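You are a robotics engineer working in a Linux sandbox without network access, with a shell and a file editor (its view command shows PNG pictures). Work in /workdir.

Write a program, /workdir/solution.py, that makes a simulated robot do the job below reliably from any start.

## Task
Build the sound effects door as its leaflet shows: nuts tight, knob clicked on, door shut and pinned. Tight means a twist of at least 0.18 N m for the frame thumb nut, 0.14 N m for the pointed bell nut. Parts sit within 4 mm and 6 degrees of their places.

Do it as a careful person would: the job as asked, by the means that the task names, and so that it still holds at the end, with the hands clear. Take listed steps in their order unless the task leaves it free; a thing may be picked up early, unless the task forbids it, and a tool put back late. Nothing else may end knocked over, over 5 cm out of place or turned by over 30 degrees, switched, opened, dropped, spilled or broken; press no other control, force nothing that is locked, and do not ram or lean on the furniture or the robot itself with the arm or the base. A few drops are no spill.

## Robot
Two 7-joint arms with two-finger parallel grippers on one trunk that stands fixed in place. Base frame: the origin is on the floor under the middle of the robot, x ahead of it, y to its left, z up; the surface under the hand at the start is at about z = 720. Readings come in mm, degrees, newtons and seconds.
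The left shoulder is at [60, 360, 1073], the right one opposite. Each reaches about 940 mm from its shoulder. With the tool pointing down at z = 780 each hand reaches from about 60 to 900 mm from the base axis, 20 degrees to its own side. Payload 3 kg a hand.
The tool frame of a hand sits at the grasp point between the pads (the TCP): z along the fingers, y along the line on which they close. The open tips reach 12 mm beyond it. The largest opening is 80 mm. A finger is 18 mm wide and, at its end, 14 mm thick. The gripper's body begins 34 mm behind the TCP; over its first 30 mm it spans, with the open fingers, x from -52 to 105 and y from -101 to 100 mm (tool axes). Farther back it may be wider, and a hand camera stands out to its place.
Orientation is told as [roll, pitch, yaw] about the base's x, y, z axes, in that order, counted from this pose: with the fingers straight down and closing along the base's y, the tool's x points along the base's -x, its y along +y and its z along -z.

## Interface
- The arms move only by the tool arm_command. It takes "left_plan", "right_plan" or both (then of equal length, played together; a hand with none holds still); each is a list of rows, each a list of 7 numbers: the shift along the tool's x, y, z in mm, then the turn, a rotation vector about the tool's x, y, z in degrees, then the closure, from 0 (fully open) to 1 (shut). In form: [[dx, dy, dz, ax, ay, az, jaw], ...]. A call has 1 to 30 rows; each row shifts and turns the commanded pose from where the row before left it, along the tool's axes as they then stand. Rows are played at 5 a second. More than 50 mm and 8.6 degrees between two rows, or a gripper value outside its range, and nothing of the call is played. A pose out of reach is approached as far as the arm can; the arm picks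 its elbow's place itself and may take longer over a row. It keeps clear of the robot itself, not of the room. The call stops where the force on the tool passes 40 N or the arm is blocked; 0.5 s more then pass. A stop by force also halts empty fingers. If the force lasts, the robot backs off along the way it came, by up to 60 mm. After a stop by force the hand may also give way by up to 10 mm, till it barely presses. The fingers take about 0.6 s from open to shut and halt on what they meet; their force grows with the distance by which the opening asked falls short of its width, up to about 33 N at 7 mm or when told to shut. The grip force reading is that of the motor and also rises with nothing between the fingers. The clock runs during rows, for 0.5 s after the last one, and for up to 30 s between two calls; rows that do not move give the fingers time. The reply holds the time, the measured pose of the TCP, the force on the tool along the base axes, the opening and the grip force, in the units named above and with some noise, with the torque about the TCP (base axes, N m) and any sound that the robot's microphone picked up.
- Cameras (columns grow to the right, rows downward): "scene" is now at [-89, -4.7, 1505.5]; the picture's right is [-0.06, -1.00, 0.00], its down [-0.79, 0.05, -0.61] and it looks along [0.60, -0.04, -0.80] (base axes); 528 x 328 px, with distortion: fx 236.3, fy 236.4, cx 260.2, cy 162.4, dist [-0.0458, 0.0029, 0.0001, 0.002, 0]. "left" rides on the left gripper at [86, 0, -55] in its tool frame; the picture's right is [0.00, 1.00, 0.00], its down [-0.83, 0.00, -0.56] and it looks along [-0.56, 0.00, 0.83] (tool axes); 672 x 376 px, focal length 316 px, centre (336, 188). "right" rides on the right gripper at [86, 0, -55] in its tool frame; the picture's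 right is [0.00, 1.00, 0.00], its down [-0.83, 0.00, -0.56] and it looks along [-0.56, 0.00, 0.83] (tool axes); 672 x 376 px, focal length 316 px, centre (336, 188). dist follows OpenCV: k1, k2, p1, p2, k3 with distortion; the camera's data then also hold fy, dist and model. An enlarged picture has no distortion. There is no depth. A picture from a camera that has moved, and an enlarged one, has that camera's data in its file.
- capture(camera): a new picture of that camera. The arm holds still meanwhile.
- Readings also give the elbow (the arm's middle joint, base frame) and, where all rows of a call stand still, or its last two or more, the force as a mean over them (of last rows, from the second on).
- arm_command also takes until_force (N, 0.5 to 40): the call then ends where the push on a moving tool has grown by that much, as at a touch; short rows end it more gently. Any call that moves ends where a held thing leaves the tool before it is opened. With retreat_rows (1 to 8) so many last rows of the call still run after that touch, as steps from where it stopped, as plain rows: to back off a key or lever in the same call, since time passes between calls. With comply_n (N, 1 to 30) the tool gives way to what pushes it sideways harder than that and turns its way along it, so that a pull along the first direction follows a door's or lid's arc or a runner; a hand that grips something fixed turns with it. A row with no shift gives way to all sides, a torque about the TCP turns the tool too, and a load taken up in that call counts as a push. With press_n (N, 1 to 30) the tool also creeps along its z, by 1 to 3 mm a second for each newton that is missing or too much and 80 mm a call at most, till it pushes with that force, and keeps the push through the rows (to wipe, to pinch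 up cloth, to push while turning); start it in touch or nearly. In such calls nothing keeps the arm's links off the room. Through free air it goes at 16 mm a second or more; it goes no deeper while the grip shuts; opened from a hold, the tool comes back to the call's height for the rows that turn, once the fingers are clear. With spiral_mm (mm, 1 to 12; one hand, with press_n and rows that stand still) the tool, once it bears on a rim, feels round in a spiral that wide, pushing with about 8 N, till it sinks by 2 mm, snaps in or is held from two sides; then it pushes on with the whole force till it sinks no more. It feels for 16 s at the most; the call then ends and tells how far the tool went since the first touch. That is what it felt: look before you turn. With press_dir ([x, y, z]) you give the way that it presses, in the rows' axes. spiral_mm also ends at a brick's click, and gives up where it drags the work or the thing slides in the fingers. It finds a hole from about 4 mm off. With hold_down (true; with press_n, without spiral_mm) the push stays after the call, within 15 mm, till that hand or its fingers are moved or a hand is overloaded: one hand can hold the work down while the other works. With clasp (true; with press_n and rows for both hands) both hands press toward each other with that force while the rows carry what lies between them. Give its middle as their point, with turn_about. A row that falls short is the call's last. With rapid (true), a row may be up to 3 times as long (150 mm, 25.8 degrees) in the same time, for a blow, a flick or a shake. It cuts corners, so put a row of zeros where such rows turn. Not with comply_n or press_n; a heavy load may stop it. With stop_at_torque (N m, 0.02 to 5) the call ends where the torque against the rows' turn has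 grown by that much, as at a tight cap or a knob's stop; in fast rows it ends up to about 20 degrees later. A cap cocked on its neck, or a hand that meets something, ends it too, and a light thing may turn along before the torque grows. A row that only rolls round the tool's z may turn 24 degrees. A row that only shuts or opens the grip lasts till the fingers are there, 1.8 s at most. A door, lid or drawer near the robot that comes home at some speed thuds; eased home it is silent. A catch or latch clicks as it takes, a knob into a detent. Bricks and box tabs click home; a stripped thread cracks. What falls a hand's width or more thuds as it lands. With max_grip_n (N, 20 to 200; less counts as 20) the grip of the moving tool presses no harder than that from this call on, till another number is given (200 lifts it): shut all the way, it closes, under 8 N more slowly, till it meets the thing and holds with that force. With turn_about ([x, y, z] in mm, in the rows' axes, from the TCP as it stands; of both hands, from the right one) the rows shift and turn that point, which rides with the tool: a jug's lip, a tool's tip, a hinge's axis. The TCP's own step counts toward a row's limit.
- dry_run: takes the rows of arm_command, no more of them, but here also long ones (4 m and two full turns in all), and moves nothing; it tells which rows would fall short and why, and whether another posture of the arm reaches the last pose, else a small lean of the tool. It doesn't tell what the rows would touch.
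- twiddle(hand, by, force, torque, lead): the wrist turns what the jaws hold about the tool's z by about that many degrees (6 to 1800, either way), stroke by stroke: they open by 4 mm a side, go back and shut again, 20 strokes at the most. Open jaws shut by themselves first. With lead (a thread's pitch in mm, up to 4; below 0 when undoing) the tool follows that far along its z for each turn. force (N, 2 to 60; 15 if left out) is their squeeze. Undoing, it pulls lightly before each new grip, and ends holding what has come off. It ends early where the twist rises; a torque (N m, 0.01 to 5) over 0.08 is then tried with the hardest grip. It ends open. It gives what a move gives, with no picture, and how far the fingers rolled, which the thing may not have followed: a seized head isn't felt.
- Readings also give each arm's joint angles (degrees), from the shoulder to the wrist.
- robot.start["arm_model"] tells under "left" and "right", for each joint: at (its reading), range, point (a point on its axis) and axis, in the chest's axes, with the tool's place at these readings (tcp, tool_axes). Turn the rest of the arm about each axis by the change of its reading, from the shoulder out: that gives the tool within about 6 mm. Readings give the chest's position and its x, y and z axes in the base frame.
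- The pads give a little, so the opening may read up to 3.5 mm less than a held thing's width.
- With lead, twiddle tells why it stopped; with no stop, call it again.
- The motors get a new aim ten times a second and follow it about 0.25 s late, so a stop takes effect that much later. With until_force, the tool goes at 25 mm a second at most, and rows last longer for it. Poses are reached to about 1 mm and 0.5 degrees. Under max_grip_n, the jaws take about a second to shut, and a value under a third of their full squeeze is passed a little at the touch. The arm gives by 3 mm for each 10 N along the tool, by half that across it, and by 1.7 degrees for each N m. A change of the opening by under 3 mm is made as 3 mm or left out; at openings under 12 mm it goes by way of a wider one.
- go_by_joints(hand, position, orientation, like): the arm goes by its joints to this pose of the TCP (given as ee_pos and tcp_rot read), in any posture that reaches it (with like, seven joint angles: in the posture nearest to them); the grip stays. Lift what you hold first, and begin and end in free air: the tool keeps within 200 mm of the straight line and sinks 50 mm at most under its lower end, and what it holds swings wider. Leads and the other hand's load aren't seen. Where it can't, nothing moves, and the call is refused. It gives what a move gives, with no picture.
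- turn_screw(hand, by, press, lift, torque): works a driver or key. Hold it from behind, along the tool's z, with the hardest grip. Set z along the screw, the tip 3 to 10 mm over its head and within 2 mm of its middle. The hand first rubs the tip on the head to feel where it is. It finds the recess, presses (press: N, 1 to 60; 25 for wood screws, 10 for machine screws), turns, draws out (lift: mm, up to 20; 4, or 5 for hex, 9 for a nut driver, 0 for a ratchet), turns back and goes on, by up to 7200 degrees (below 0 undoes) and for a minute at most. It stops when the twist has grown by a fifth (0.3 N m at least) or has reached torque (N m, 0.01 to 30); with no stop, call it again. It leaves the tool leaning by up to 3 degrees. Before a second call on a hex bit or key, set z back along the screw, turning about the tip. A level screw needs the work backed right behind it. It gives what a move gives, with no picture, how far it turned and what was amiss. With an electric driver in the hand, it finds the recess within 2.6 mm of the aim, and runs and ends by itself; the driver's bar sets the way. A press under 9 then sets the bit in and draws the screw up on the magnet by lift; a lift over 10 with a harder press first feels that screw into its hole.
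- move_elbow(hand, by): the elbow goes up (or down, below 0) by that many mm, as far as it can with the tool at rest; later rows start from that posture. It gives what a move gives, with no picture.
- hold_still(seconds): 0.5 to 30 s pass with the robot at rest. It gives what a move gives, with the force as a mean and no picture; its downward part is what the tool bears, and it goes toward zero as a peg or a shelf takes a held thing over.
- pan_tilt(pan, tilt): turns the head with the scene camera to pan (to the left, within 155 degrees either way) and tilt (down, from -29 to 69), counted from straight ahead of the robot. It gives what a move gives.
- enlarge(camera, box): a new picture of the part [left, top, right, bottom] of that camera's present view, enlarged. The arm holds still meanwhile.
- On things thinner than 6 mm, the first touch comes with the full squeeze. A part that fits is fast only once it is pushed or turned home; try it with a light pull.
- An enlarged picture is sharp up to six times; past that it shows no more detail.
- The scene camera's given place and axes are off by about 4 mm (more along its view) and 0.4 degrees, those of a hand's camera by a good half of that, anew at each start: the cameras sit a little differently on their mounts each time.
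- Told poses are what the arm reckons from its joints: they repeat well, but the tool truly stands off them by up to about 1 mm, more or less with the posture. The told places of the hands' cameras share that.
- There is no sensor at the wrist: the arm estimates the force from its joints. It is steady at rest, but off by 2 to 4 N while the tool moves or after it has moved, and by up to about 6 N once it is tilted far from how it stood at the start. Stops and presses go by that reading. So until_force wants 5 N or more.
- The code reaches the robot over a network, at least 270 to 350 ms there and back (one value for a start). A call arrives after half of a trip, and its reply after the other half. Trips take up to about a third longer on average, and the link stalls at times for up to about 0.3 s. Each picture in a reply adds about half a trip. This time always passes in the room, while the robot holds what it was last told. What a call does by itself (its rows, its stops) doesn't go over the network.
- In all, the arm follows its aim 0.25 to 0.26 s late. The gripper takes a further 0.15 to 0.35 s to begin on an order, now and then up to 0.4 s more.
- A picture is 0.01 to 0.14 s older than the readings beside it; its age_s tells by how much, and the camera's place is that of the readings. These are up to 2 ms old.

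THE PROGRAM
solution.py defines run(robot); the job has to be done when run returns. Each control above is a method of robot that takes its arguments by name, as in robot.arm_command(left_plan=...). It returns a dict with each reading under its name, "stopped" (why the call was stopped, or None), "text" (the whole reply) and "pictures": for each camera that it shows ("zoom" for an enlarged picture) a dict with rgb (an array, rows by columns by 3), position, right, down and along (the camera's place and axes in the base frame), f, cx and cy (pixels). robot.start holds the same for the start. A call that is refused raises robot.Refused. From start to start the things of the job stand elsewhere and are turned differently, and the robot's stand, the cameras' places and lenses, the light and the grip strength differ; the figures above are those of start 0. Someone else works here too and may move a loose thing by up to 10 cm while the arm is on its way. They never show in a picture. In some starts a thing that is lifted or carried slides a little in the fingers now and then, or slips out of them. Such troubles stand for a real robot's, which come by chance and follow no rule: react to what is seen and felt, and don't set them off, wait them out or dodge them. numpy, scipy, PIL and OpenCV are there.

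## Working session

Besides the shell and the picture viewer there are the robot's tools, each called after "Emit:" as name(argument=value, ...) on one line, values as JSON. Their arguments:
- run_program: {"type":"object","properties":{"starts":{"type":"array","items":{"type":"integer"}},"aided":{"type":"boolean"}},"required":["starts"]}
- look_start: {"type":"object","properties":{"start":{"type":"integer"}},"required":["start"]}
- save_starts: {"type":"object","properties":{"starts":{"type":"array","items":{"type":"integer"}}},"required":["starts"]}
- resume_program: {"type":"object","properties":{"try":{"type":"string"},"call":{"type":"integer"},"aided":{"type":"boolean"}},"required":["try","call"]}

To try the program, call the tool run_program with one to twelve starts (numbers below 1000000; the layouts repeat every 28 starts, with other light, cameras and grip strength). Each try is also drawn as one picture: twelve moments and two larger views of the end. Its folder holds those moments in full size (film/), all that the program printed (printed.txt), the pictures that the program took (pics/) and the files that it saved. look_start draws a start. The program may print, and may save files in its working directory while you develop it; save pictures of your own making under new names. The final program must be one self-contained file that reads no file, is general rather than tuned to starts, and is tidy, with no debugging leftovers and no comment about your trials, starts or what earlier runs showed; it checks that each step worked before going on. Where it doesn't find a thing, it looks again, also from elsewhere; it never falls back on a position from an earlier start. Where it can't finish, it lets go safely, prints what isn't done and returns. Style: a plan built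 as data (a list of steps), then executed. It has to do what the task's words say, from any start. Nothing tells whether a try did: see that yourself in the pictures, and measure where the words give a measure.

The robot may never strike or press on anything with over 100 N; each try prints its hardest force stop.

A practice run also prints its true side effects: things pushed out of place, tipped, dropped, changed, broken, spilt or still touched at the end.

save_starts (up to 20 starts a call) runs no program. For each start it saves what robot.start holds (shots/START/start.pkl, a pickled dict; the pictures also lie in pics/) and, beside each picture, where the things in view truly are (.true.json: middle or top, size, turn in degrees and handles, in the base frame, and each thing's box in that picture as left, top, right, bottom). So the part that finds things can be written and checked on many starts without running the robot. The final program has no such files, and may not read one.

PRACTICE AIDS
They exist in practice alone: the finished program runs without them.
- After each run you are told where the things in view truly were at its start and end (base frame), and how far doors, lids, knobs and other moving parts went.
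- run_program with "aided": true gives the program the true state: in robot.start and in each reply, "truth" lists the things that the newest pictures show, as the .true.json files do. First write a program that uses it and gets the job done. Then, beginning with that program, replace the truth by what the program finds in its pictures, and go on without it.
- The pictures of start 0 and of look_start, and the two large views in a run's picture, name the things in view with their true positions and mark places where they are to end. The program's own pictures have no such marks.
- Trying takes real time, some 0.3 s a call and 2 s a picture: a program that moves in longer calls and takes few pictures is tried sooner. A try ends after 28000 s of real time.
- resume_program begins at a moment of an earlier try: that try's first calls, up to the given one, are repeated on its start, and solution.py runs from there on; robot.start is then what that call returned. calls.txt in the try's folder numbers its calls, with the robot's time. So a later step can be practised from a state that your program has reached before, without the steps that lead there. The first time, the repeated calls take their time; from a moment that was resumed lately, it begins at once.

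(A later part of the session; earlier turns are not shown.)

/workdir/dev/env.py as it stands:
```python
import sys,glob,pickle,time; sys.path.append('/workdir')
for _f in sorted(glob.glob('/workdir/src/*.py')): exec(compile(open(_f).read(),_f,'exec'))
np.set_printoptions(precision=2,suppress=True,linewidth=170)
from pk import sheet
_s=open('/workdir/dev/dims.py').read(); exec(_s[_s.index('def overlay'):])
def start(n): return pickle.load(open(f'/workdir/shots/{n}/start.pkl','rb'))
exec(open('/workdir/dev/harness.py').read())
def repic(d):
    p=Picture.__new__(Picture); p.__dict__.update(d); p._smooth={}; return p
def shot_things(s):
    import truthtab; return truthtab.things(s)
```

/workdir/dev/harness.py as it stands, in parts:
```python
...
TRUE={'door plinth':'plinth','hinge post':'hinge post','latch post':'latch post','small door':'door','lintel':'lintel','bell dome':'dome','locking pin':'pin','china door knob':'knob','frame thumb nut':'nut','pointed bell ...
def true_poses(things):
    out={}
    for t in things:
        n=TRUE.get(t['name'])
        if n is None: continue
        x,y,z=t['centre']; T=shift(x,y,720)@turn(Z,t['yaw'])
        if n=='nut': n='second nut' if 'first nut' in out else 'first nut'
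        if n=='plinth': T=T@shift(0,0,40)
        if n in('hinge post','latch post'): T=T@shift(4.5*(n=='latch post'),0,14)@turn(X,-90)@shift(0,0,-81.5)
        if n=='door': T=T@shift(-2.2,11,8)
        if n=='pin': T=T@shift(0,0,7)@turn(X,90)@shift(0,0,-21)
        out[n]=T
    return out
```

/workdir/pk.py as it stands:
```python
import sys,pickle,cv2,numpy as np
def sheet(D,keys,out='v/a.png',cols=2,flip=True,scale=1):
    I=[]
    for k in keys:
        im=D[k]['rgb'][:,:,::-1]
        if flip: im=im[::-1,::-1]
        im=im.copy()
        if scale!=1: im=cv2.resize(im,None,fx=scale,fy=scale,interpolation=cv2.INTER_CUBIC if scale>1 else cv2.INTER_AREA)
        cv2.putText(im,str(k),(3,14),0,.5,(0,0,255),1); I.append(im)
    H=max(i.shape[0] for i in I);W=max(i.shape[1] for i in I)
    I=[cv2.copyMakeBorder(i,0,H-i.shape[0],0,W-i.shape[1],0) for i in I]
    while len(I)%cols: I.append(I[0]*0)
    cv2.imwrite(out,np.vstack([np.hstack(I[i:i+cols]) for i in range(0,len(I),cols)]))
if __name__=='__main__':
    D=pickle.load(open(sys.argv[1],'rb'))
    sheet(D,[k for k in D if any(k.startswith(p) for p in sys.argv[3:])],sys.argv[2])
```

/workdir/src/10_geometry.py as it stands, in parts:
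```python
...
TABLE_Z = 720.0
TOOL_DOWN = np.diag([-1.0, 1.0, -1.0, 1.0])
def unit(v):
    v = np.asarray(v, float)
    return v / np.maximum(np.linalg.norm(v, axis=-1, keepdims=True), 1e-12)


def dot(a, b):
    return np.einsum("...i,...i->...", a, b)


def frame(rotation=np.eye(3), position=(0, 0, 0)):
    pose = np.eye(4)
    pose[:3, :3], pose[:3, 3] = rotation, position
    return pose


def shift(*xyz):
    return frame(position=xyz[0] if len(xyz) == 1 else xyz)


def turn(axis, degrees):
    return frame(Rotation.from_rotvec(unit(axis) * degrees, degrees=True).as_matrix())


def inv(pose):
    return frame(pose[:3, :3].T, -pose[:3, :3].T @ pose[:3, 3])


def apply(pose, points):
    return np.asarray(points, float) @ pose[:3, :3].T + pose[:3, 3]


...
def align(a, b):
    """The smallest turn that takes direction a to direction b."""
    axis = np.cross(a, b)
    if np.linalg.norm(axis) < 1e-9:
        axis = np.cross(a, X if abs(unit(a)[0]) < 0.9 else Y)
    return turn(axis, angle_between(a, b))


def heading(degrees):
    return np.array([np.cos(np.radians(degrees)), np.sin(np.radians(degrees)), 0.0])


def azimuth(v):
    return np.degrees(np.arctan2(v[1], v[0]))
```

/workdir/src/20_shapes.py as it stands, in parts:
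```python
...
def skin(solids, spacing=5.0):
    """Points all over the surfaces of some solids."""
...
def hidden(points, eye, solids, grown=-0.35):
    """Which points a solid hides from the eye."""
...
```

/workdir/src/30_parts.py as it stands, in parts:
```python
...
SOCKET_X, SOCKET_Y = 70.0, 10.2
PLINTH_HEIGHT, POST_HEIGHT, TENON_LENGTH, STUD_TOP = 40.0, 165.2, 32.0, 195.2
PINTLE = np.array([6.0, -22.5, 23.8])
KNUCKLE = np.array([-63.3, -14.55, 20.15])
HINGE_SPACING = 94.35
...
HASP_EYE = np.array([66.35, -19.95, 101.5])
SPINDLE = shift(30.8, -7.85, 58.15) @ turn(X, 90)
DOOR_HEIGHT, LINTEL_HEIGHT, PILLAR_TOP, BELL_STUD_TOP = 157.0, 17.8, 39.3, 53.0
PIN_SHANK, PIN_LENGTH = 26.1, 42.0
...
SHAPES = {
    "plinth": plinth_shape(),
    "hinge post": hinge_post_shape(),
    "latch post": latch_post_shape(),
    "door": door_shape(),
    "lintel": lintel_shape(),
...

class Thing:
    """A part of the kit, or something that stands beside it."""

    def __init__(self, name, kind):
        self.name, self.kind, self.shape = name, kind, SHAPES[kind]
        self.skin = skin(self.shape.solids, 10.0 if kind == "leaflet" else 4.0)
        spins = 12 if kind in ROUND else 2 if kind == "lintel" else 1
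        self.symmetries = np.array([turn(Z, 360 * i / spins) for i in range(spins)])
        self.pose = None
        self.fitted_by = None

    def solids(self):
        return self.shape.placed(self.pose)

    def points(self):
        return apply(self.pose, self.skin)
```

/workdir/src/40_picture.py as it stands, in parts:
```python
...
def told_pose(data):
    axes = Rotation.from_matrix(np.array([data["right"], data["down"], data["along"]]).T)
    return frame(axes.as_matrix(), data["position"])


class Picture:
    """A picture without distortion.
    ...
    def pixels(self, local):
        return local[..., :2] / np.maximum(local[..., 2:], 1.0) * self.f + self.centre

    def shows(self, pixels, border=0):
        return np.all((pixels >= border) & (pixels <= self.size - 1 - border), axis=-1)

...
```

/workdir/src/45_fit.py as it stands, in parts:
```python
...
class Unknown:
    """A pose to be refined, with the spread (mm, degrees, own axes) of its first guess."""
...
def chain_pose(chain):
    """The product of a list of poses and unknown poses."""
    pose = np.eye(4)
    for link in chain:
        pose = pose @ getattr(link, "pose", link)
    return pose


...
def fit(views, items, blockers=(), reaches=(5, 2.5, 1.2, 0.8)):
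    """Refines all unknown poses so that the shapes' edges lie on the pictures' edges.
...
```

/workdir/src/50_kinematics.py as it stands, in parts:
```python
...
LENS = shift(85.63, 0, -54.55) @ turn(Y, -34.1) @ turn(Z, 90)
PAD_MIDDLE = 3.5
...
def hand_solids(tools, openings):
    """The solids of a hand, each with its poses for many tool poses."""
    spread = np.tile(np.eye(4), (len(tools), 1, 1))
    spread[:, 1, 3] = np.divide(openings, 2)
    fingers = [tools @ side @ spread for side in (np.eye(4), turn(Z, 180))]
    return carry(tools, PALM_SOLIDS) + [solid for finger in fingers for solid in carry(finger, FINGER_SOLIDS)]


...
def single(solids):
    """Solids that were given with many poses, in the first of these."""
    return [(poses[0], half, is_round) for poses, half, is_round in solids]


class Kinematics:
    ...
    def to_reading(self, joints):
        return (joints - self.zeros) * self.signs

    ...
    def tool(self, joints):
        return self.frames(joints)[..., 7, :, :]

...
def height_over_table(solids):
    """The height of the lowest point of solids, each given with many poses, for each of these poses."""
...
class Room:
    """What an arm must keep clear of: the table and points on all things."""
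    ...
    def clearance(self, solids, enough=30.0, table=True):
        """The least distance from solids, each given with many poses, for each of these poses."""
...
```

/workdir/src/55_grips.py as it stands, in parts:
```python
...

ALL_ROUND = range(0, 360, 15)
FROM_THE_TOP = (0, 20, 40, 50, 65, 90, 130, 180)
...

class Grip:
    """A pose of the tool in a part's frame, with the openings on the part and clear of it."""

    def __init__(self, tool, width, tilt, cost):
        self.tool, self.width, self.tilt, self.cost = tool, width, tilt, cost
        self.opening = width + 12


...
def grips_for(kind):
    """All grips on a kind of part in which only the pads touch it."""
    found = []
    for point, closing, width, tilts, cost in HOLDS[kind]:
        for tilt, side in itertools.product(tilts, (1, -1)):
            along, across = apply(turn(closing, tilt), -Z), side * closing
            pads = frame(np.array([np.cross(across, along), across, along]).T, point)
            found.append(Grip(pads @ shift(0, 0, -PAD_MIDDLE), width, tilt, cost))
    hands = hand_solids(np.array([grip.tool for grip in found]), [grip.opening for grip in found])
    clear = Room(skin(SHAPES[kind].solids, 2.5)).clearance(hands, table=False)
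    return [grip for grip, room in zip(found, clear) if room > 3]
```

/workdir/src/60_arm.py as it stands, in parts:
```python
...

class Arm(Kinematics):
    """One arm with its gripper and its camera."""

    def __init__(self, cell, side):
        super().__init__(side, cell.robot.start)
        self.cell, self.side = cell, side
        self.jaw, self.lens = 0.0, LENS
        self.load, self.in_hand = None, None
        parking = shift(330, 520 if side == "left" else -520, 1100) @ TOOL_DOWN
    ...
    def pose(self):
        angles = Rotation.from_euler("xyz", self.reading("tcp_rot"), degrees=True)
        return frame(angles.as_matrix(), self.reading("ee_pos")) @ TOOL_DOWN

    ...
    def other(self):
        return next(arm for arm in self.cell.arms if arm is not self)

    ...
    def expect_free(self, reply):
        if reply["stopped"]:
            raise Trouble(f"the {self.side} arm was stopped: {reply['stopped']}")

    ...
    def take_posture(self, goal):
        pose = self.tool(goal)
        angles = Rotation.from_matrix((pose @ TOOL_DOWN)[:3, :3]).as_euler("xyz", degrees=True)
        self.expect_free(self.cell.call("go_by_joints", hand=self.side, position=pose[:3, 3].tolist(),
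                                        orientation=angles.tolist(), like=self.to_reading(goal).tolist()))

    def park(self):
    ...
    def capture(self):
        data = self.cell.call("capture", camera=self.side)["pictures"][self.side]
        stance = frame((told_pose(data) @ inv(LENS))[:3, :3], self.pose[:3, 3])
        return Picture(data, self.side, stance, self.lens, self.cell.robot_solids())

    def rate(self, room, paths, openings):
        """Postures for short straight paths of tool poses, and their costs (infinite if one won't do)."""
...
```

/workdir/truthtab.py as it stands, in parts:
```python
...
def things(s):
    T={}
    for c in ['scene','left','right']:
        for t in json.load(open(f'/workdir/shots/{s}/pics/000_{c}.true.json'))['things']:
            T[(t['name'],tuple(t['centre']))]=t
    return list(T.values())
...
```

```bash
cd /workdir && python3 - <<'E'
s=open('src/30_parts.py').read()
s=s.replace('''class Thing:''','''def resting(kind, up, raised=0.0):
    """A part's pose over the spot of the table on which it rests with this direction up."""
    turned = align(up, Z)
    points = apply(turned, skin(SHAPES[kind].solids, 2.0))
    low, high = points.min(axis=0), points.max(axis=0)
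    return shift(-(low[0] + high[0]) / 2, -(low[1] + high[1]) / 2, raised - low[2]) @ turned


def on_table(x, y, yaw):
    return shift(x, y, TABLE_Z) @ turn(Z, yaw)


LAID_OUT = {kind: np.eye(4) for kind in SHAPES} | {
    "plinth": shift(0, 0, PLINTH_HEIGHT), "door": shift(0, 0, 8), "pin": resting("pin", Y),
    "hinge post": resting("hinge post", -Y), "latch post": resting("latch post", -Y)}


class Thing:''')
s=s.replace('''        self.pose = None
        self.fitted_by = None
''','''        self.pose, self.rest = None, LAID_OUT[kind]
        self.fitted_by = None

    def spot(self):
        """The spot of the table on which it rests."""
        ground = self.pose @ inv(self.rest)
        return on_table(*ground[:2, 3], azimuth(ground[:3, 0]))

    def spin(self, symmetry):
        """Counts its axes anew; it stays as it is."""
        self.pose, self.rest = self.pose @ symmetry, self.rest @ symmetry
''')
open('src/30_parts.py','w').write(s)
s=open('src/60_arm.py').read()
s=s.replace('''        stance = frame((told_pose(data) @ inv(LENS))[:3, :3], self.pose[:3, 3])
        return Picture(data, self.side, stance, self.lens, self.cell.robot_solids())
''','''        self.cell.readings[f"{self.side}_tcp_rot"] = told_angles(told_pose(data) @ inv(LENS))
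        return Picture(data, self.side, self.pose, self.lens, self.cell.robot_solids())
''')
s=s.replace('''        angles = Rotation.from_matrix((pose @ TOOL_DOWN)[:3, :3]).as_euler("xyz", degrees=True)
        self.expect_free(self.cell.call("go_by_joints", hand=self.side, position=pose[:3, 3].tolist(),
                                        orientation=angles.tolist(), like=self.to_reading(goal).tolist()))
''','''        self.expect_free(self.cell.call("go_by_joints", hand=self.side, position=pose[:3, 3].tolist(),
                                        orientation=told_angles(pose), like=self.to_reading(goal).tolist()))
''')
s=s.replace('''class Arm(''','''def told_angles(tool):
    return Rotation.from_matrix((tool @ TOOL_DOWN)[:3, :3]).as_euler("xyz", degrees=True).tolist()


class Arm(''')
open('src/60_arm.py','w').write(s)
E
cat > src/70_cell.py <<'E'


# ---------------------------------------------------------------- the robot and its table

PADS = shift(0, 0, PAD_MIDDLE)
SLIDE_IN_HAND = (3, 0.4, 3, 1, 4, 1)
LOOSE_ON_TABLE = (6, 6, 0.7, 0.1, 0.1, 5)
STANCE_ERROR = (1.2, 1.2, 1.2, 0.12, 0.12, 0.12)


class Cell:
    """The robot, the things on its table and what is known of where they are."""

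    def __init__(self, robot):
        self.robot, self.readings = robot, dict(robot.start)
        self.arms = [Arm(self, side) for side in ("left", "right")]
        self.things = {kind: Thing(kind, kind) for kind in SHAPES if kind != "thumb nut"}
        self.things.update({name: Thing(name, "thumb nut") for name in ("first nut", "second nut")})

    def __getitem__(self, name):
        return self.things[name]

    def call(self, control, **arguments):
        reply = getattr(self.robot, control)(**arguments)
        self.readings.update(reply)
        for arm in self.arms:
            if arm.load:
                arm.load.pose = arm.pose @ arm.in_hand
        return reply

    def known(self):
        return [thing for thing in self.things.values() if thing.pose is not None]

    def built(self):
        return [self["plinth"]] + [thing for thing in self.things.values() if thing.fitted_by]

    def holder(self, thing):
        return next((arm for arm in self.arms if arm.load is thing), None)

    def room(self, solids=(), without=()):
        """The things that no hand holds, and further solids that are given with many poses."""
        points = [thing.points() for thing in self.known() if not self.holder(thing) and thing not in without]
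        further = [(pose, half, is_round) for poses, half, is_round in solids for pose in poses]
        return Room(np.vstack(points + [skin(further, 16.0), [[0, 0, 0]]]))

    def robot_solids(self):
        return [solid for arm in self.arms for solid in single(arm.solids(arm.joints, loaded=False))]

    def enlarge(self, picture, point, across):
        """An enlarged picture that is about so many mm high round a point, if the point is in view."""
        local = apply(inv(picture.eye), point)
        if local[2] < 20 or not picture.shows(picture.pixels(local)):
            return []
        half = picture.size / 2 / np.clip(picture.size[1] * local[2] / (picture.f * across), 1.5, 6)
        middle = np.clip(picture.pixels(local) + 0.5, half, picture.size - half)
        reply = self.call("enlarge", camera=picture.camera, box=np.r_[middle - half, middle + half].tolist())
        return [Picture(reply["pictures"]["zoom"], picture.camera, picture.stance, picture.lens, picture.blockers)]

    def chain(self, thing, chains):
        """The links of a thing's pose, with the freedoms that it has where it is."""
        if thing not in chains:
            arm, step = self.holder(thing), thing.fitted_by
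            if arm:
                chains[thing] = [arm.pose, Unknown(PADS, SLIDE_IN_HAND), inv(PADS) @ arm.in_hand]
            elif step:
                pivot = Unknown(inv(self[step.host].pose) @ thing.pose @ shift(step.pivot), step.play)
                chains[thing] = self.chain(self[step.host], chains) + [pivot, inv(shift(step.pivot))]
            else:
                chains[thing] = [Unknown(thing.spot(), LOOSE_ON_TABLE), thing.rest]
        return chains[thing]

    def measure(self, pictures, things, reaches=(5, 2.5, 1.2, 0.8), least=0.5):
        """Fits things to pictures, in the terms of the first picture's stance.

        Returns the things that agree too little with the pictures; if there are any, nothing changes.
        """
        chains, errors = {}, {id(pictures[0].stance): np.eye(4)}
        views = [(picture, [picture.stance, errors.setdefault(id(picture.stance), Unknown(np.eye(4), STANCE_ERROR)),
                            picture.lens], picture.blockers, []) for picture in pictures]
        items = [(thing.shape, self.chain(thing, chains)) for thing in things]
        others = [solid for thing in self.known() if thing not in things for solid in thing.solids()]
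        shares = fit(views, items, others, reaches)
        unseen = [thing for thing, share in zip(things, shares) if share < least]
        if not unseen:
            moved = list(things) + (self.built() if self["plinth"] in chains else [])
            for thing, chain in [(thing, self.chain(thing, chains)) for thing in moved]:
                thing.pose = chain_pose(chain)
                if self.holder(thing):
                    self.holder(thing).in_hand = chain_pose(chain[1:])
        return unseen
E
cat > src/75_choice.py <<'E'


# ---------------------------------------------------------------- choosing hands, grips and viewpoints

STAND_OFF, LIFT, HOVER = 75.0, 55.0, 9.0


@dataclass
class Stand:
    """An arm with a grip at a part, whose axes are counted anew by a symmetry."""
    arm: Arm
    grip: Grip
    symmetry: np.ndarray
    postures: np.ndarray
    cost: float


def stands(cell, arm, part, grips, path):
    """For each grip the best stand on a path of tool poses, given as a function of the symmetry and the grip."""
    room = cell.room(arm.other.solids(arm.other.parked, loaded=False), without=[part])
    cases = list(itertools.product(grips, part.symmetries))
    postures, costs = arm.rate(room, np.array([path(symmetry, grip.tool) for grip, symmetry in cases]),
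                               [grip.opening for grip, _ in cases])
    best = {}
    for i in np.argsort(-costs):
        if np.isfinite(costs[i]):
            best[cases[i][0]] = Stand(arm, *cases[i], postures[i], costs[i] + cases[i][0].cost)
    return best


def picks(cell, arm, part):
    def path(symmetry, tool):
        at = part.pose @ symmetry @ tool
        return [at @ shift(0, 0, -STAND_OFF), at, shift(0, 0, LIFT) @ at]
    return stands(cell, arm, part, grips_for(part.kind), path)


def placings(cell, arm, step, grips):
    seat = step.seat(cell)

    def path(symmetry, tool):
        hover, home = seat @ shift(0, 0, step.depth + HOVER), seat @ symmetry @ tool
        return [hover @ shift(step.lead_in) @ symmetry @ tool, home, home @ shift(0, 0, -STAND_OFF)]
    return stands(cell, arm, cell[step.part], grips, path)


def aim(target, azimuth_, elevation, distance):
    """The pose of a camera that looks at a target from a side."""
    along = -heading(azimuth_) * np.cos(np.radians(elevation)) - Z * np.sin(np.radians(elevation))
    right = heading(azimuth_ + 90)
    return frame(np.array([right, np.cross(along, right), along]).T, target - distance * along)


def viewpoint(cell, arm, eyes, costs, keep_off):
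    """The best posture for one of the camera poses, turned any way about its view, and its cost."""
    order = np.argsort(costs)
    order = order[np.isfinite(np.take(costs, order))]
    room, rolls = cell.room(keep_off), [turn(Z, roll) @ inv(LENS) for roll in range(0, 360, 45)]
    best, least = None, np.inf
    for first in range(0, len(order), 12):
        if costs[order[first]] + 0.3 > least:
            break
        batch = np.repeat(order[first:first + 12], len(rolls))
        tools = np.array([eyes[i] @ rolls[k % len(rolls)] for k, i in enumerate(batch)])
        roomy = np.flatnonzero(room.clearance(hand_solids(tools, arm.opening)) >= 25)
        if len(roomy):
            postures, rated = arm.rate(room, tools[roomy, None], arm.opening)
            rated += np.take(costs, batch[roomy]) + np.abs(postures[:, 0] - arm.joints).max(axis=1) / 400
            if rated.min() < least:
                best, least = postures[rated.argmin(), 0], rated.min()
    return best, least


def shown(points, eye, solids):
    return np.mean(~hidden(points, eye, solids, -0.8))


def watch_post(cell, worker, groups, keep_off):
    """A posture in which the other hand sees much of each group of points, from another side than the worker."""
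    middle = np.mean([group.mean(axis=0) for group in groups], axis=0)
    solids = [solid for thing in cell.known() for solid in thing.solids()] + single(worker.solids(worker.joints, False))
    own_view = middle - (worker.pose @ LENS)[:3, 3]
    eyes, costs = [], []
    for side, elevation in itertools.product(range(0, 360, 20), (12, 25, 40, 55)):
        eye = aim(middle, side, elevation, 230)
        least = min(shown(group, eye[:3, 3], solids) for group in groups)
        cost = 4 * max(0.4 - least, 0) + abs(dot(eye[:3, 2], unit(own_view))) ** 4 if least > 0.08 else np.inf
        eyes += [eye, eye @ shift(0, 0, -90)]
        costs += [cost, cost + 0.3]
    return viewpoint(cell, worker.other, eyes, costs, keep_off)[0]
E
cat > src/90_plan.py <<'E'


# ---------------------------------------------------------------- the plan


@dataclass(frozen=True)
class Step:
    """One part to be fitted. It goes in along its own -z."""
    part: str
    host: str                       # what it is fitted to
    seat: object                    # its final pose, as a function of the cell
    depth: float                    # how far it goes in from the first contact
    marks: tuple                    # its points that make that contact
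    tilts: tuple = (0, 360)         # the range of grips that will do
    lead_in: tuple = (0, 0, 35)     # from where it comes to hover over its seat
    pivot: tuple = (0, 0, 0)        # round which point it has play once it is in
    play: tuple = (0.5, 0.5, 1.5, 1, 1, 0.01)


def on(host, pose):
    return lambda cell: cell[host].pose @ pose


def door_seat(cell):
    return cell["hinge post"].pose @ shift(PINTLE) @ turn(Z, -2) @ shift(-KNUCKLE)


def lintel_seat(cell):
    left, right = (apply(cell[post].pose, POST_HEIGHT * Z) for post in ("hinge post", "latch post"))
    return shift((left + right) / 2) @ turn(Z, azimuth(right - left))


def post_step(part, x):
    return Step(part, "plinth", on("plinth", shift(x, SOCKET_Y, 0)), TENON_LENGTH, ((0, 0, -TENON_LENGTH),),
                play=(0.3, 0.3, 1.5, 0.7, 0.7, 1))


def nut_step(part, post):
    return Step(part, post, on(post, shift(0, 0, POST_HEIGHT + LINTEL_HEIGHT)),
                STUD_TOP - POST_HEIGHT - LINTEL_HEIGHT, ((0, 0, 0),), tilts=(0, 0))


PLAN = [
    post_step("hinge post", -SOCKET_X),
    post_step("latch post", SOCKET_X),
    Step("door", "hinge post", door_seat, 20.2, (KNUCKLE, KNUCKLE + HINGE_SPACING * Z), lead_in=(0, -50, 0),
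         pivot=KNUCKLE, play=(0.4, 0.4, 1.5, 0.4, 0.4, 4)),
    Step("knob", "door", on("door", SPINDLE), 9.3, ((0, 0, 0),), tilts=(0, 65)),
    Step("pin", "door", on("door", shift(HASP_EYE - PIN_SHANK * Z)), PIN_SHANK, ((0, 0, 0),), tilts=(0, 90),
         lead_in=(0, -40, 5), pivot=(0, 0, PIN_SHANK), play=(0.5, 0.5, 1.5, 3, 3, 0.01)),
    Step("lintel", "plinth", lintel_seat, STUD_TOP - POST_HEIGHT, ((-SOCKET_X, 0, 0), (SOCKET_X, 0, 0)),
         tilts=(-20, 20), play=(1, 1, 1.5, 0.5, 0.5, 0.5)),
    nut_step("first nut", "hinge post"),
    nut_step("second nut", "latch post"),
    Step("dome", "lintel", on("lintel", shift(0, 0, 24)), BELL_STUD_TOP - 24, ((0, 0, 0),), tilts=(0, 40)),
    Step("bell nut", "lintel", on("lintel", shift(0, 0, 42.4)), BELL_STUD_TOP - 42.4, ((0, 0, 0),), tilts=(0, 0)),
]
E
cat > dev/p1.py <<'E'
exec(open('/workdir/dev/env.py').read())
class Fake:
    def __init__(s,n): s.start=start(n)
for k in HOLDS: print(k,len(grips_for(k)),sorted({(g.tilt,g.width) for g in grips_for(k)}) if 'post' not in k else '')
for n in map(int,sys.argv[1:]):
    c=Cell(Fake(n))
    for name,T in true_poses(shot_things(n)).items(): c[name].pose=T
    out=[];t=time.process_time()
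    for st in PLAN:
        part=c[st.part]; best=[]; 
        if part.pose is None: out.append('   ?   '); continue
        for arm in c.arms:
            P=picks(c,arm,part); Q=placings(c,arm,st,[g for g in grips_for(part.kind) if st.tilts[0]<=g.tilt<=st.tilts[1]])
            best+=[(P[g].cost+Q[g].cost,arm.side[0],g.tilt,int(g.tool[2,3]>140 and 'post' in part.kind),P[g],Q[g]) for g in P if g in Q]
            if not best: info=f'{len(P)}/{len(Q)}'
        if best: b=min(best,key=lambda b:b[0]); out.append(f'{b[1]}{b[2]:3d}{"^" if b[3] else " "}{b[0]:4.1f}')
        else: out.append(f'--{info:7}')
        part.pose=st.seat(c); part.fitted_by=st
    print(f'{n:2d}',' | '.join(out),'%.0fs'%(time.process_time()-t),flush=True)
E
python3 - <<'E'
s=open('/workdir/dev/harness.py').read()
print(s[s.index('def true_poses'):])
E
(python3 dev/p1.py $(seq 0 13) > /tmp/o1 2>&1 & python3 dev/p1.py $(seq 14 27) > /tmp/o2 2>&1; wait); cat /tmp/o1; tail -n +10 /tmp/o2
```

```text
def true_poses(things):
    out={}
    for t in things:
        n=TRUE.get(t['name'])
        if n is None: continue
        x,y,z=t['centre']; T=shift(x,y,720)@turn(Z,t['yaw'])
        if n=='nut': n='second nut' if 'first nut' in out else 'first nut'
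        if n=='plinth': T=T@shift(0,0,40)
        if n in('hinge post','latch post'): T=T@shift(4.5*(n=='latch post'),0,14)@turn(X,-90)@shift(0,0,-81.5)
        if n=='door': T=T@shift(-2.2,11,8)
        if n=='pin': T=T@shift(0,0,7)@turn(X,90)@shift(0,0,-21)
        out[n]=T
    return out

hinge post 51 
latch post 50 
door 10 [(-30, 12), (-15, 12), (0, 12), (15, 12), (30, 12)]
lintel 12 [(-20, 28), (0, 28), (20, 28), (180, 28)]
thumb nut 16 [(0, 25.5), (20, 25.5), (40, 25.5), (50, 25.5), (65, 25.5), (90, 25.5), (130, 25.5), (180, 25.5)]
bell nut 16 [(0, 21.5), (20, 21.5), (40, 21.5), (50, 21.5), (65, 21.5), (90, 21.5), (130, 21.5), (180, 21.5)]
dome 16 [(0, 50), (20, 50), (40, 50), (50, 50), (65, 50), (90, 50), (130, 50), (180, 50)]
knob 16 [(0, 27), (20, 27), (40, 27), (50, 27), (65, 27), (90, 27), (130, 27), (180, 27)]
pin 18 [(0, 13.5), (20, 13.5), (40, 13.5), (45, 13.5), (50, 13.5), (60, 13.5), (75, 13.5), (90, 13.5), (130, 13.5)]
 0 l 90^ 1.1 | --2/15    | r  0  0.1 | r 20  0.5 | --0/7     | r  0  0.2 | l  0  0.2 | r  0  0.2 | --0/6     | l  0  0.5 4s
 1 --0/4     | --6/0     | l  0  0.1 | --0/0     | --0/0     | l  0  0.2 | l  0  0.2 | --0/0     | --0/2     | l  0  0.7 3s
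 2 --0/4     | l 75^ 0.6 | l  0  0.2 | l 20  0.5 | --0/6     | l  0  0.2 | l  0  0.2 | l  0  0.2 | l  0  0.1 | l  0  0.5 3s
 3 l 90^ 0.6 | r 90^ 0.7 | r 15  0.1 | l  0  0.5 | --0/6     | --0/8     | l  0  0.2 | --0/2     | --0/6     | l  0  0.4 4s
 4 l 90^ 0.6 | r 75^ 0.6 | l  0  0.1 | l  0  0.5 | --0/8     | l  0  0.1 | l  0  0.3 | l  0  0.2 | --0/4     | l  0  0.4 3s
 5 l 90^ 0.6 | l 75^ 0.7 | l  0  0.1 | l 40  0.5 | --0/5     | l  0  0.2 | l  0  0.2 | l  0  0.2 | l  0  0.1 | --0/2     3s
 6 l 90  4.8 | r 90^ 0.8 | r  0  0.1 | r 20  0.5 | --0/7     | l  0  0.2 | l  0  0.2 | l  0  0.3 | l  0  0.2 | l  0  0.4 3s
 7 --0/15    | r 90^ 0.6 | r  0  0.1 | r 20  0.5 | --0/7     | l  0  0.9 | --0/0     | l  0  0.2 | l  0  0.2 | r  0  1.1 4s
 8 --0/13    | l 90^ 0.8 | r  0  0.5 | r  0  0.3 | --0/9     | r  0  0.2 | r  0  1.5 | --0/2     | --0/6     | r  0  0.4 3s
 9 l 90^ 0.8 | r 90^ 0.4 | r  0  0.1 | r 20  0.5 | --0/7     | --0/8     | l  0  0.2 | l  0  0.2 | --0/6     | r  0  0.5 4s
10 --0/18    | r 90^ 0.7 | r  0  0.1 | r 20  0.5 | --0/8     | r  0  0.9 | l  0  0.2 | --0/2     | l  0  0.2 | l  0  0.4 4s
11 --0/4     | l 90^ 0.9 | l  0  0.2 | l  0  0.5 | --0/8     | l  0  0.1 | l  0  0.2 | --0/2     | --0/4     | l  0  0.4 3s
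12 --0/8     | --2/16    | r 15  0.1 | r 20  0.5 | --0/9     | r  0  0.2 | --0/0     | r  0  0.2 | --0/6     | l  0  0.5 2s
13 l 90^ 0.5 | l 75^ 0.5 | r  0  0.1 | l 50  0.7 | --0/5     | r  0  0.4 | l  0  0.2 | l  0  0.2 | --0/6     | --0/2     4s
14 l 75  5.6 | --2/12    | r 15  0.1 | r 20  0.5 | --0/8     | l  0  0.1 | l  0  0.2 | l  0  0.3 | --0/6     | l  0  0.5 4s
15 l 90^ 1.3 | l105^ 2.4 | r  0  0.1 | r 20  0.4 | --0/7     | l  0  0.4 | l  0  0.3 | l  0  0.3 | l  0  0.1 | l  0  0.5 4s
16 --0/13    | --6/1     | l  0  0.1 | --0/2     | --0/0     | l  0  0.4 | l  0  0.2 | l  0  0.2 | --0/6     | l  0  0.4 4s
17 --0/12    | l105^ 3.2 | r  0  0.1 | r 20  0.5 | --0/7     | l  0  0.2 | l  0  0.2 | l  0  0.3 | --0/6     | --0/2     4s
18 l 90^ 1.4 | --4/14    | r 15  0.1 | l 40  0.7 | --0/8     | l  0  0.2 | l  0  0.3 | r  0  2.4 | --0/6     | l  0  0.4 4s
19 --0/8     | l 75^ 2.8 | r 15  0.1 | l 40  1.9 | --0/8     | --0/8     | l  0  0.2 | l  0  0.3 | --0/6     | --0/2     4s
20 l 90  2.2 | --5/21    | r  0  0.1 | r 20  0.4 | --0/7     | --0/8     | l  0  0.3 | r  0  0.3 | l  0  0.2 | l  0  0.5 4s
21 --0/11    | l 75^ 1.1 | l  0  0.5 | l 50  0.3 | --0/0     | l  0  0.2 | l  0  0.2 | l  0  0.2 | l  0  0.7 | l  0  0.4 3s
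22 l 90^ 1.2 | r 75^ 0.8 | r  0  0.1 | r 20  0.5 | --0/7     | l  0  0.2 | l  0  0.2 | r  0  0.3 | --0/6     | --0/2     4s
23 --0/14    | r 75  0.8 | r 15  0.1 | r 20  0.5 | --0/7     | l  0  0.2 | l  0  0.2 | l  0  0.2 | --0/6     | --0/2     4s
24 l 90^ 0.5 | l 90^ 1.6 | l  0  0.1 | --0/2     |    ?    | l  0  0.2 | l  0  0.2 | --0/2     | r  0  3.6 | l  0  0.4 3s
25 --0/8     | r 75  0.6 | r 15  0.1 | l 40  0.7 | --0/8     | l  0  0.2 | l  0  0.5 | l  0  0.2 | l  0  0.1 | l  0  0.4 4s
26 l 75^ 2.1 | --6/24    | r  0  0.1 | r  0  0.4 | --0/7     | r  0  0.2 | --0/2     | r  0  0.3 | --0/6     | l  0  0.5 4s
27 --0/14    | l 75^ 0.8 | r  0  0.1 | l 20  0.3 | --0/0     | --0/8     | --0/2     | l  0  0.2 | l  0  0.1 | l  0  0.4 3s
```

```bash
cd /workdir && python3 - <<'E'
s=open('src/55_grips.py').read()
a=s.index('ALL_ROUND'); b=s.index('class Grip')
s=s[:a]+'''
def holds(point, closing, width, tilts, cost=0.0):
    """Pads round a point and closing along a line, with the tool tilted about that line (0 is from the top)."""
    return [(np.array(point, float), closing, width, tilt, cost) for tilt in tilts]


def tip_drop(tilt):
    """How far the fingertips' lowest corner lies under the middle of the pads."""
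    return 8.5 * abs(np.cos(np.radians(tilt))) + 8.75 * abs(np.sin(np.radians(tilt)))


def upright_holds(width, tips, tilts=(0, 20, 35, 45)):
    """Holds on a round part that keep the fingertips so high over its foot."""
    return [hold for tilt in tilts for hold in holds((0, 0, tips + tip_drop(tilt)), Y, width, [tilt], tilt / 200)]


def post_holds(x, y, width, middle):
    return (holds((x, y, 151), X, width, range(0, 121, 15)) + holds((x, y, 151), X, width, range(240, 360, 15))
            + holds((x, y, middle), X, width, (70, 90, 110), 0.1)
            + holds((0, -1, -17), X, 20, (90, 105, 120, 135), 0.4))


HOLDS = {
    "hinge post": post_holds(0, -1, 28, 75),
    "latch post": post_holds(-4.55, 1, 37, 45),
    "door": holds((0, 0, 146), Y, 12, (0, 15, 30, -15, -30)),
    "lintel": [hold for x in (36, -36) for hold in holds((x, 0, 12), Y, 28, (0,))
               + holds((x, 0, 14), Y, 28, (20, -20), 0.1)],
    "thumb nut": upright_holds(25.5, 3.5),
    "bell nut": upright_holds(21.5, 3.0),
    "dome": upright_holds(50, 2.0),
    "knob": upright_holds(27, 9.0, (0, 20, 35, 45, 55)),
    "pin": holds((0, 0, 42), Y, 13.5, (0, 10, 20), 0.1) + [
        hold for tilt in (40, 50, 65, 90, 115, 130)
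        for hold in holds((tip_drop(90 - tilt) - 4.8, 0, 35), Y, 13.5, [tilt])],
}


'''+s[b:]
s=s.replace('''    for point, closing, width, tilts, cost in HOLDS[kind]:
        for tilt, side in itertools.product(tilts, (1, -1)):
            along, across = apply(turn(closing, tilt), -Z), side * closing
            pads = frame(np.array([np.cross(across, along), across, along]).T, point)
            found.append(Grip(pads @ shift(0, 0, -PAD_MIDDLE), width, tilt, cost))
''','''    for (point, closing, width, tilt, cost), side in itertools.product(HOLDS[kind], (1, -1)):
        along, across = apply(turn(closing, tilt), -Z), side * closing
        pads = frame(np.array([np.cross(across, along), across, along]).T, point)
        found.append(Grip(pads @ shift(0, 0, -PAD_MIDDLE), width, tilt, cost))
''')
open('src/55_grips.py','w').write(s)
s=open('src/75_choice.py').read()
s=s.replace("hover, home = seat @ shift(0, 0, step.depth + HOVER), seat @ symmetry @ tool","hover, home = seat @ shift(0, 0, step.depth + HOVER), seat @ shift(0, 0, step.drop) @ symmetry @ tool")
open('src/75_choice.py','w').write(s)
s=open('src/90_plan.py').read()
s=s.replace("    pivot: tuple","    drop: float = 0                 # how far short of its seat it may be let go\n    pivot: tuple")
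s=s.replace("lead_in=(0, -40, 5),","lead_in=(0, 0, 20), drop=9,")
open('src/90_plan.py','w').write(s)
E
cat > dev/p1.py <<'E'
exec(open('/workdir/dev/env.py').read())
class Fake:
    def __init__(s,n): s.start=start(n)
for n in map(int,sys.argv[1:]):
    c=Cell(Fake(n))
    for name,T in true_poses(shot_things(n)).items(): c[name].pose=T
    out=[];t=time.process_time()
    for st in PLAN:
        part=c[st.part]; best=[]; p=q=np.inf
        if part.pose is None: out.append('   ?       '); continue
        for arm in c.arms:
            P=picks(c,arm,part); Q=placings(c,arm,st,[g for g in grips_for(part.kind) if st.tilts[0]<=g.tilt<=st.tilts[1]])
            best+=[(P[g].cost+Q[g].cost,arm.side[0],g.tilt,int(g.tool[2,3]>140 and 'post' in part.kind),P[g],Q[g]) for g in P if g in Q]
            p=min([p]+[s.cost for s in P.values()]); q=min([q]+[s.cost for s in Q.values()])
        b=min(best,key=lambda b:b[0]) if best else None
        if b and b[0]<2.5: out.append(f'{b[1]}{b[2]:3d}{"^" if b[3] else " "}{b[0]:4.1f}  ')
        else: out.append(f'-- {p:3.1f}/{q:3.1f} ')
        part.pose=st.seat(c); part.fitted_by=st
    print(f'{n:2d}','|'.join(out),flush=True)
E
(python3 dev/p1.py $(seq 0 13) > /tmp/o1 2>&1 & python3 dev/p1.py $(seq 14 27) > /tmp/o2 2>&1; wait); cat /tmp/o1 /tmp/o2
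```

```text
 0 l 90^ 1.1  |-- 0.2/0.1 |r  0  0.1  |r 20  0.7  |r 90  1.4  |r  0  0.2  |l  0  0.2  |r  0  0.2  |l 20  0.5  |l  0  0.5  
 1 -- 0.1/0.1 |-- 0.1/0.2 |l  0  0.1  |-- inf/0.8 |-- 0.5/0.4 |l  0  0.1  |l  0  0.2  |-- 0.3/0.2 |-- inf/0.0 |l  0  0.7  
 2 -- 0.2/0.2 |r 60^ 0.5  |l  0  0.2  |l 20  0.7  |l 90  0.6  |l  0  0.1  |l  0  0.2  |l  0  0.2  |l  0  0.1  |l  0  0.5  
 3 l 90^ 0.6  |r 90^ 0.6  |r 15  0.1  |l  0  0.5  |-- inf/0.2 |-- inf/0.0 |l  0  0.2  |-- 0.5/0.2 |l 20  0.4  |l  0  0.5  
 4 l 90^ 0.6  |r 75^ 0.6  |l  0  0.1  |l  0  0.5  |-- inf/0.2 |l  0  0.1  |l  0  0.3  |l  0  0.2  |-- inf/0.0 |l  0  0.5  
 5 l 90^ 0.6  |l 75^ 0.6  |l  0  0.1  |l 20  0.7  |-- inf/0.2 |l  0  0.1  |l  0  0.2  |l  0  0.2  |l  0  0.1  |-- 0.3/0.4 
 6 -- 0.5/0.2 |r 90^ 0.7  |r  0  0.1  |r  0  0.5  |l 65  1.1  |l  0  0.2  |l  0  0.2  |l  0  0.3  |l  0  0.2  |l  0  0.5  
 7 l 75^ 1.6  |r 90^ 0.5  |r  0  0.1  |r  0  0.6  |-- inf/0.2 |l-20  0.6  |-- inf/0.2 |l  0  0.2  |l  0  0.2  |r  0  1.2  
 8 -- 0.5/0.1 |l 90^ 0.8  |r  0  0.5  |r  0  0.3  |-- inf/0.1 |r  0  0.1  |r  0  1.5  |-- 0.9/0.1 |r 20  0.5  |r  0  0.5  
 9 l 90^ 0.8  |r 90^ 0.4  |r  0  0.1  |r 20  0.7  |-- inf/0.2 |l 20  0.8  |l  0  0.2  |l  0  0.2  |r 35  0.7  |r  0  0.5  
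10 -- 0.1/0.2 |r 90^ 0.8  |r  0  0.1  |r 20  0.7  |-- inf/0.2 |r  0  0.9  |l  0  0.2  |-- 0.6/0.2 |l  0  0.2  |l  0  0.5  
11 -- 0.5/0.2 |l 75^ 0.8  |l  0  0.2  |l  0  0.5  |l 40  0.6  |l  0  0.1  |l  0  0.2  |-- inf/0.2 |l 20  0.4  |l  0  0.5  
12 -- 0.5/0.2 |-- 0.4/0.2 |r 15  0.1  |l  0  0.6  |r 90  0.5  |r  0  0.2  |-- 0.1/inf |r  0  0.2  |-- inf/0.1 |l  0  0.6  
13 l 90^ 0.5  |l 75^ 0.5  |r  0  0.1  |l 35  1.0  |l 90  0.6  |r  0  0.3  |l  0  0.2  |l  0  0.2  |-- inf/0.0 |-- 0.3/0.4 
14 -- 0.2/0.3 |-- 0.5/0.2 |r 15  0.1  |r  0  0.6  |-- 0.3/0.2 |l  0  0.1  |l  0  0.2  |l  0  0.3  |-- inf/0.0 |l  0  0.5  
15 l 90^ 1.3  |l105^ 2.4  |r  0  0.1  |r 20  0.6  |-- inf/0.2 |r  0  0.4  |l  0  0.3  |l  0  0.3  |l  0  0.1  |l  0  0.5  
16 -- 0.1/0.1 |-- 0.1/0.2 |l  0  0.1  |-- 1.4/0.6 |-- 0.1/0.4 |l  0  0.4  |l  0  0.2  |l  0  0.2  |r 20  0.5  |l  0  0.5  
17 l 70  1.4  |-- 0.1/0.1 |r  0  0.1  |r 20  0.7  |-- 0.2/0.2 |l  0  0.1  |l  0  0.2  |l  0  0.3  |-- inf/0.0 |-- 0.3/0.4 
18 l 90^ 1.4  |-- 0.2/0.2 |r 15  0.1  |l 35  1.1  |r 90  0.5  |l  0  0.1  |l  0  0.3  |r  0  2.4  |l 20  0.4  |l  0  0.5  
19 -- 0.5/0.3 |-- 0.1/0.2 |r 15  0.1  |l 35  1.8  |-- inf/0.2 |-- inf/0.1 |l  0  0.2  |l  0  0.3  |-- 0.8/0.0 |-- 0.3/0.4 
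20 l 90  2.2  |-- 0.3/0.1 |r  0  0.1  |r 20  0.6  |r 65  0.5  |r-20  1.6  |l  0  0.3  |r  0  0.3  |l  0  0.2  |l  0  0.5  
21 -- 0.1/0.2 |l 75^ 1.2  |l  0  0.5  |l 35  0.7  |l 50  0.5  |l  0  0.1  |l  0  0.2  |l  0  0.2  |l 20  0.4  |l  0  0.5  
22 l 90^ 1.2  |r 75^ 0.7  |r  0  0.1  |r  0  0.6  |-- inf/0.2 |l  0  0.2  |l  0  0.2  |r  0  0.3  |-- inf/0.0 |-- 0.2/0.4 
23 -- 0.8/0.3 |-- 0.2/0.1 |r 15  0.1  |r 20  0.7  |-- 0.2/0.2 |l  0  0.2  |l  0  0.2  |l  0  0.2  |-- inf/0.0 |-- 0.5/0.4 
24 l 90^ 0.5  |l105^ 1.5  |l  0  0.1  |-- 1.9/0.4 |   ?       |l  0  0.2  |l  0  0.2  |-- inf/0.2 |l 35  0.5  |l  0  0.5  
25 -- 0.5/0.3 |-- 0.2/0.2 |r 15  0.1  |l  0  0.9  |-- inf/0.2 |l  0  0.2  |l  0  0.5  |l  0  0.2  |l  0  0.1  |l  0  0.5  
26 l 75^ 2.0  |-- 0.1/0.1 |r  0  0.1  |r  0  0.4  |-- inf/0.1 |r  0  0.2  |-- 0.5/0.2 |r  0  0.3  |r 35  0.6  |l  0  0.5  
27 -- 0.2/0.2 |l 75^ 0.7  |r  0  0.1  |l 20  0.5  |l 65  0.5  |-- inf/0.1 |-- 0.5/0.2 |l  0  0.2  |l  0  0.1  |l  0  0.5  
```

```bash
cd /workdir && cat > dev/p2.py <<'E'
exec(open('/workdir/dev/env.py').read())
class Fake:
    def __init__(s,n): s.start=start(n)
for n in map(int,sys.argv[1:]):
    c=Cell(Fake(n))
    for name,T in true_poses(shot_things(n)).items(): c[name].pose=T
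    for st in PLAN:
        part=c[st.part]
        if part.pose is None: continue
        if not any(picks(c,a,part) for a in c.arms):
            near=sorted((cKDTree(t.points()).query(part.points())[0].min().round(),t.name) for t in c.known() if t is not part)[:2]
            msg=''
            for arm in c.arms:
                cases=list(itertools.product(grips_for(part.kind),part.symmetries))
                T=np.array([part.pose@s@g.tool for g,s in cases]); H=hand_solids(T,[g.opening for g,s in cases])
                tab=height_over_table(H)>1.2; cl=c.room(without=[part]).clearance(H,12,False)>1.5; ik=arm.postures(T)[1].min(1)<4;  ik2=arm.postures(T@shift(0,0,-75))[1].min(1)<4
                msg+=f' {arm.side} tab {tab.sum()} clear {(tab&cl).sum()} ik {(tab&ik).sum()} both {(tab&cl&ik).sum()} {(tab&cl&ik&ik2).sum()}'
            print(n,part.name,part.pose[:2,3].round(),[(int(a),b) for a,b in near],msg,flush=True)
        part.pose=st.seat(c); part.fitted_by=st
E
(python3 dev/p2.py $(seq 0 13) > /tmp/o1 2>&1 & python3 dev/p2.py $(seq 14 27) > /tmp/o2 2>&1; wait); cat /tmp/o1 /tmp/o2
```

```text
1 knob [941. 389.] [(69, 'dome'), (149, 'plinth')]  left tab 96 clear 92 ik 3 both 1 1 right tab 96 clear 92 ik 0 both 0 0
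1 dome [885. 297.] [(71, 'plinth'), (141, 'latch post')]  left tab 72 clear 64 ik 15 both 9 9 right tab 72 clear 64 ik 0 both 0 0
3 pin [734.  72.] [(43, 'second nut'), (49, 'plinth')]  left tab 9 clear 4 ik 8 both 3 1 right tab 9 clear 4 ik 0 both 0 0
3 lintel [493.  57.] [(27, 'plinth'), (48, 'door rest')]  left tab 16 clear 0 ik 16 both 0 0 right tab 16 clear 0 ik 16 both 0 0
4 pin [917. 238.] [(112, 'plinth'), (160, 'hinge post')]  left tab 9 clear 9 ik 0 both 0 0 right tab 9 clear 9 ik 0 both 0 0
4 dome [768. 114.] [(30, 'plinth'), (81, 'hinge post')]  left tab 72 clear 20 ik 55 both 9 9 right tab 72 clear 20 ik 8 both 0 0
5 pin [719.  75.] [(55, 'bell nut'), (57, 'plinth')]  left tab 9 clear 4 ik 5 both 2 2 right tab 9 clear 4 ik 3 both 0 0
7 pin [732.  -5.] [(38, 'bell nut'), (58, 'pin block')]  left tab 9 clear 2 ik 9 both 2 2 right tab 9 clear 2 ik 6 both 2 2
7 first nut [823. 102.] [(34, 'pin block'), (94, 'plinth')]  left tab 72 clear 52 ik 19 both 8 8 right tab 72 clear 52 ik 0 both 0 0
8 pin [ 866. -479.] [(60, 'dome'), (65, 'leaflet')]  left tab 9 clear 7 ik 0 both 0 0 right tab 9 clear 7 ik 3 both 1 1
9 pin [834. 133.] [(34, 'pin block'), (77, 'plinth')]  left tab 9 clear 5 ik 6 both 2 2 right tab 9 clear 5 ik 0 both 0 0
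10 pin [811. -43.] [(15, 'pin block'), (78, 'leaflet')]  left tab 9 clear 0 ik 4 both 0 0 right tab 9 clear 0 ik 6 both 0 0
11 second nut [736. 144.] [(42, 'plinth'), (94, 'hinge post')]  left tab 72 clear 28 ik 61 both 19 15 right tab 72 clear 28 ik 12 both 0 0
12 dome [841. -65.] [(51, 'plinth'), (102, 'hinge post')]  left tab 72 clear 43 ik 0 both 0 0 right tab 72 clear 43 ik 14 both 3 3
13 dome [851.  95.] [(36, 'pin block'), (91, 'plinth')]  left tab 72 clear 59 ik 13 both 5 5 right tab 72 clear 59 ik 0 both 0 0
14 dome [862. 195.] [(110, 'plinth'), (112, 'leaflet')]  left tab 72 clear 70 ik 18 both 16 16 right tab 72 clear 70 ik 0 both 0 0
15 pin [540.  73.] [(30, 'plinth'), (40, 'lintel')]  left tab 9 clear 0 ik 8 both 0 0 right tab 9 clear 0 ik 9 both 0 0
17 dome [854. 141.] [(65, 'plinth'), (119, 'hinge post')]  left tab 72 clear 55 ik 16 both 4 4 right tab 72 clear 55 ik 0 both 0 0
19 pin [722.  -4.] [(37, 'plinth'), (39, 'bell nut')]  left tab 9 clear 0 ik 8 both 0 0 right tab 9 clear 0 ik 5 both 0 0
19 lintel [532.  26.] [(21, 'plinth'), (38, 'door rest')]  left tab 16 clear 0 ik 16 both 0 0 right tab 16 clear 0 ik 16 both 0 0
22 pin [734. -28.] [(30, 'pin block'), (53, 'bell nut')]  left tab 9 clear 6 ik 3 both 2 2 right tab 9 clear 6 ik 5 both 4 4
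22 dome [899. 161.] [(117, 'pin block'), (121, 'plinth')]  left tab 72 clear 70 ik 5 both 3 3 right tab 72 clear 70 ik 0 both 0 0
23 dome [892. 169.] [(114, 'plinth'), (124, 'leaflet')]  left tab 72 clear 69 ik 5 both 2 2 right tab 72 clear 69 ik 0 both 0 0
24 second nut [735. 208.] [(23, 'pin block'), (25, 'plinth')]  left tab 72 clear 11 ik 63 both 8 7 right tab 72 clear 11 ik 1 both 0 0
25 pin [746.  72.] [(37, 'leaflet'), (38, 'pin block')]  left tab 9 clear 2 ik 5 both 2 2 right tab 9 clear 2 ik 0 both 0 0
26 pin [ 543. -185.] [(17, 'lintel'), (28, 'plinth')]  left tab 9 clear 2 ik 5 both 0 0 right tab 9 clear 2 ik 9 both 2 2
27 lintel [533.  13.] [(18, 'plinth'), (26, 'second nut')]  left tab 16 clear 0 ik 16 both 0 0 right tab 16 clear 0 ik 16 both 0 0
```

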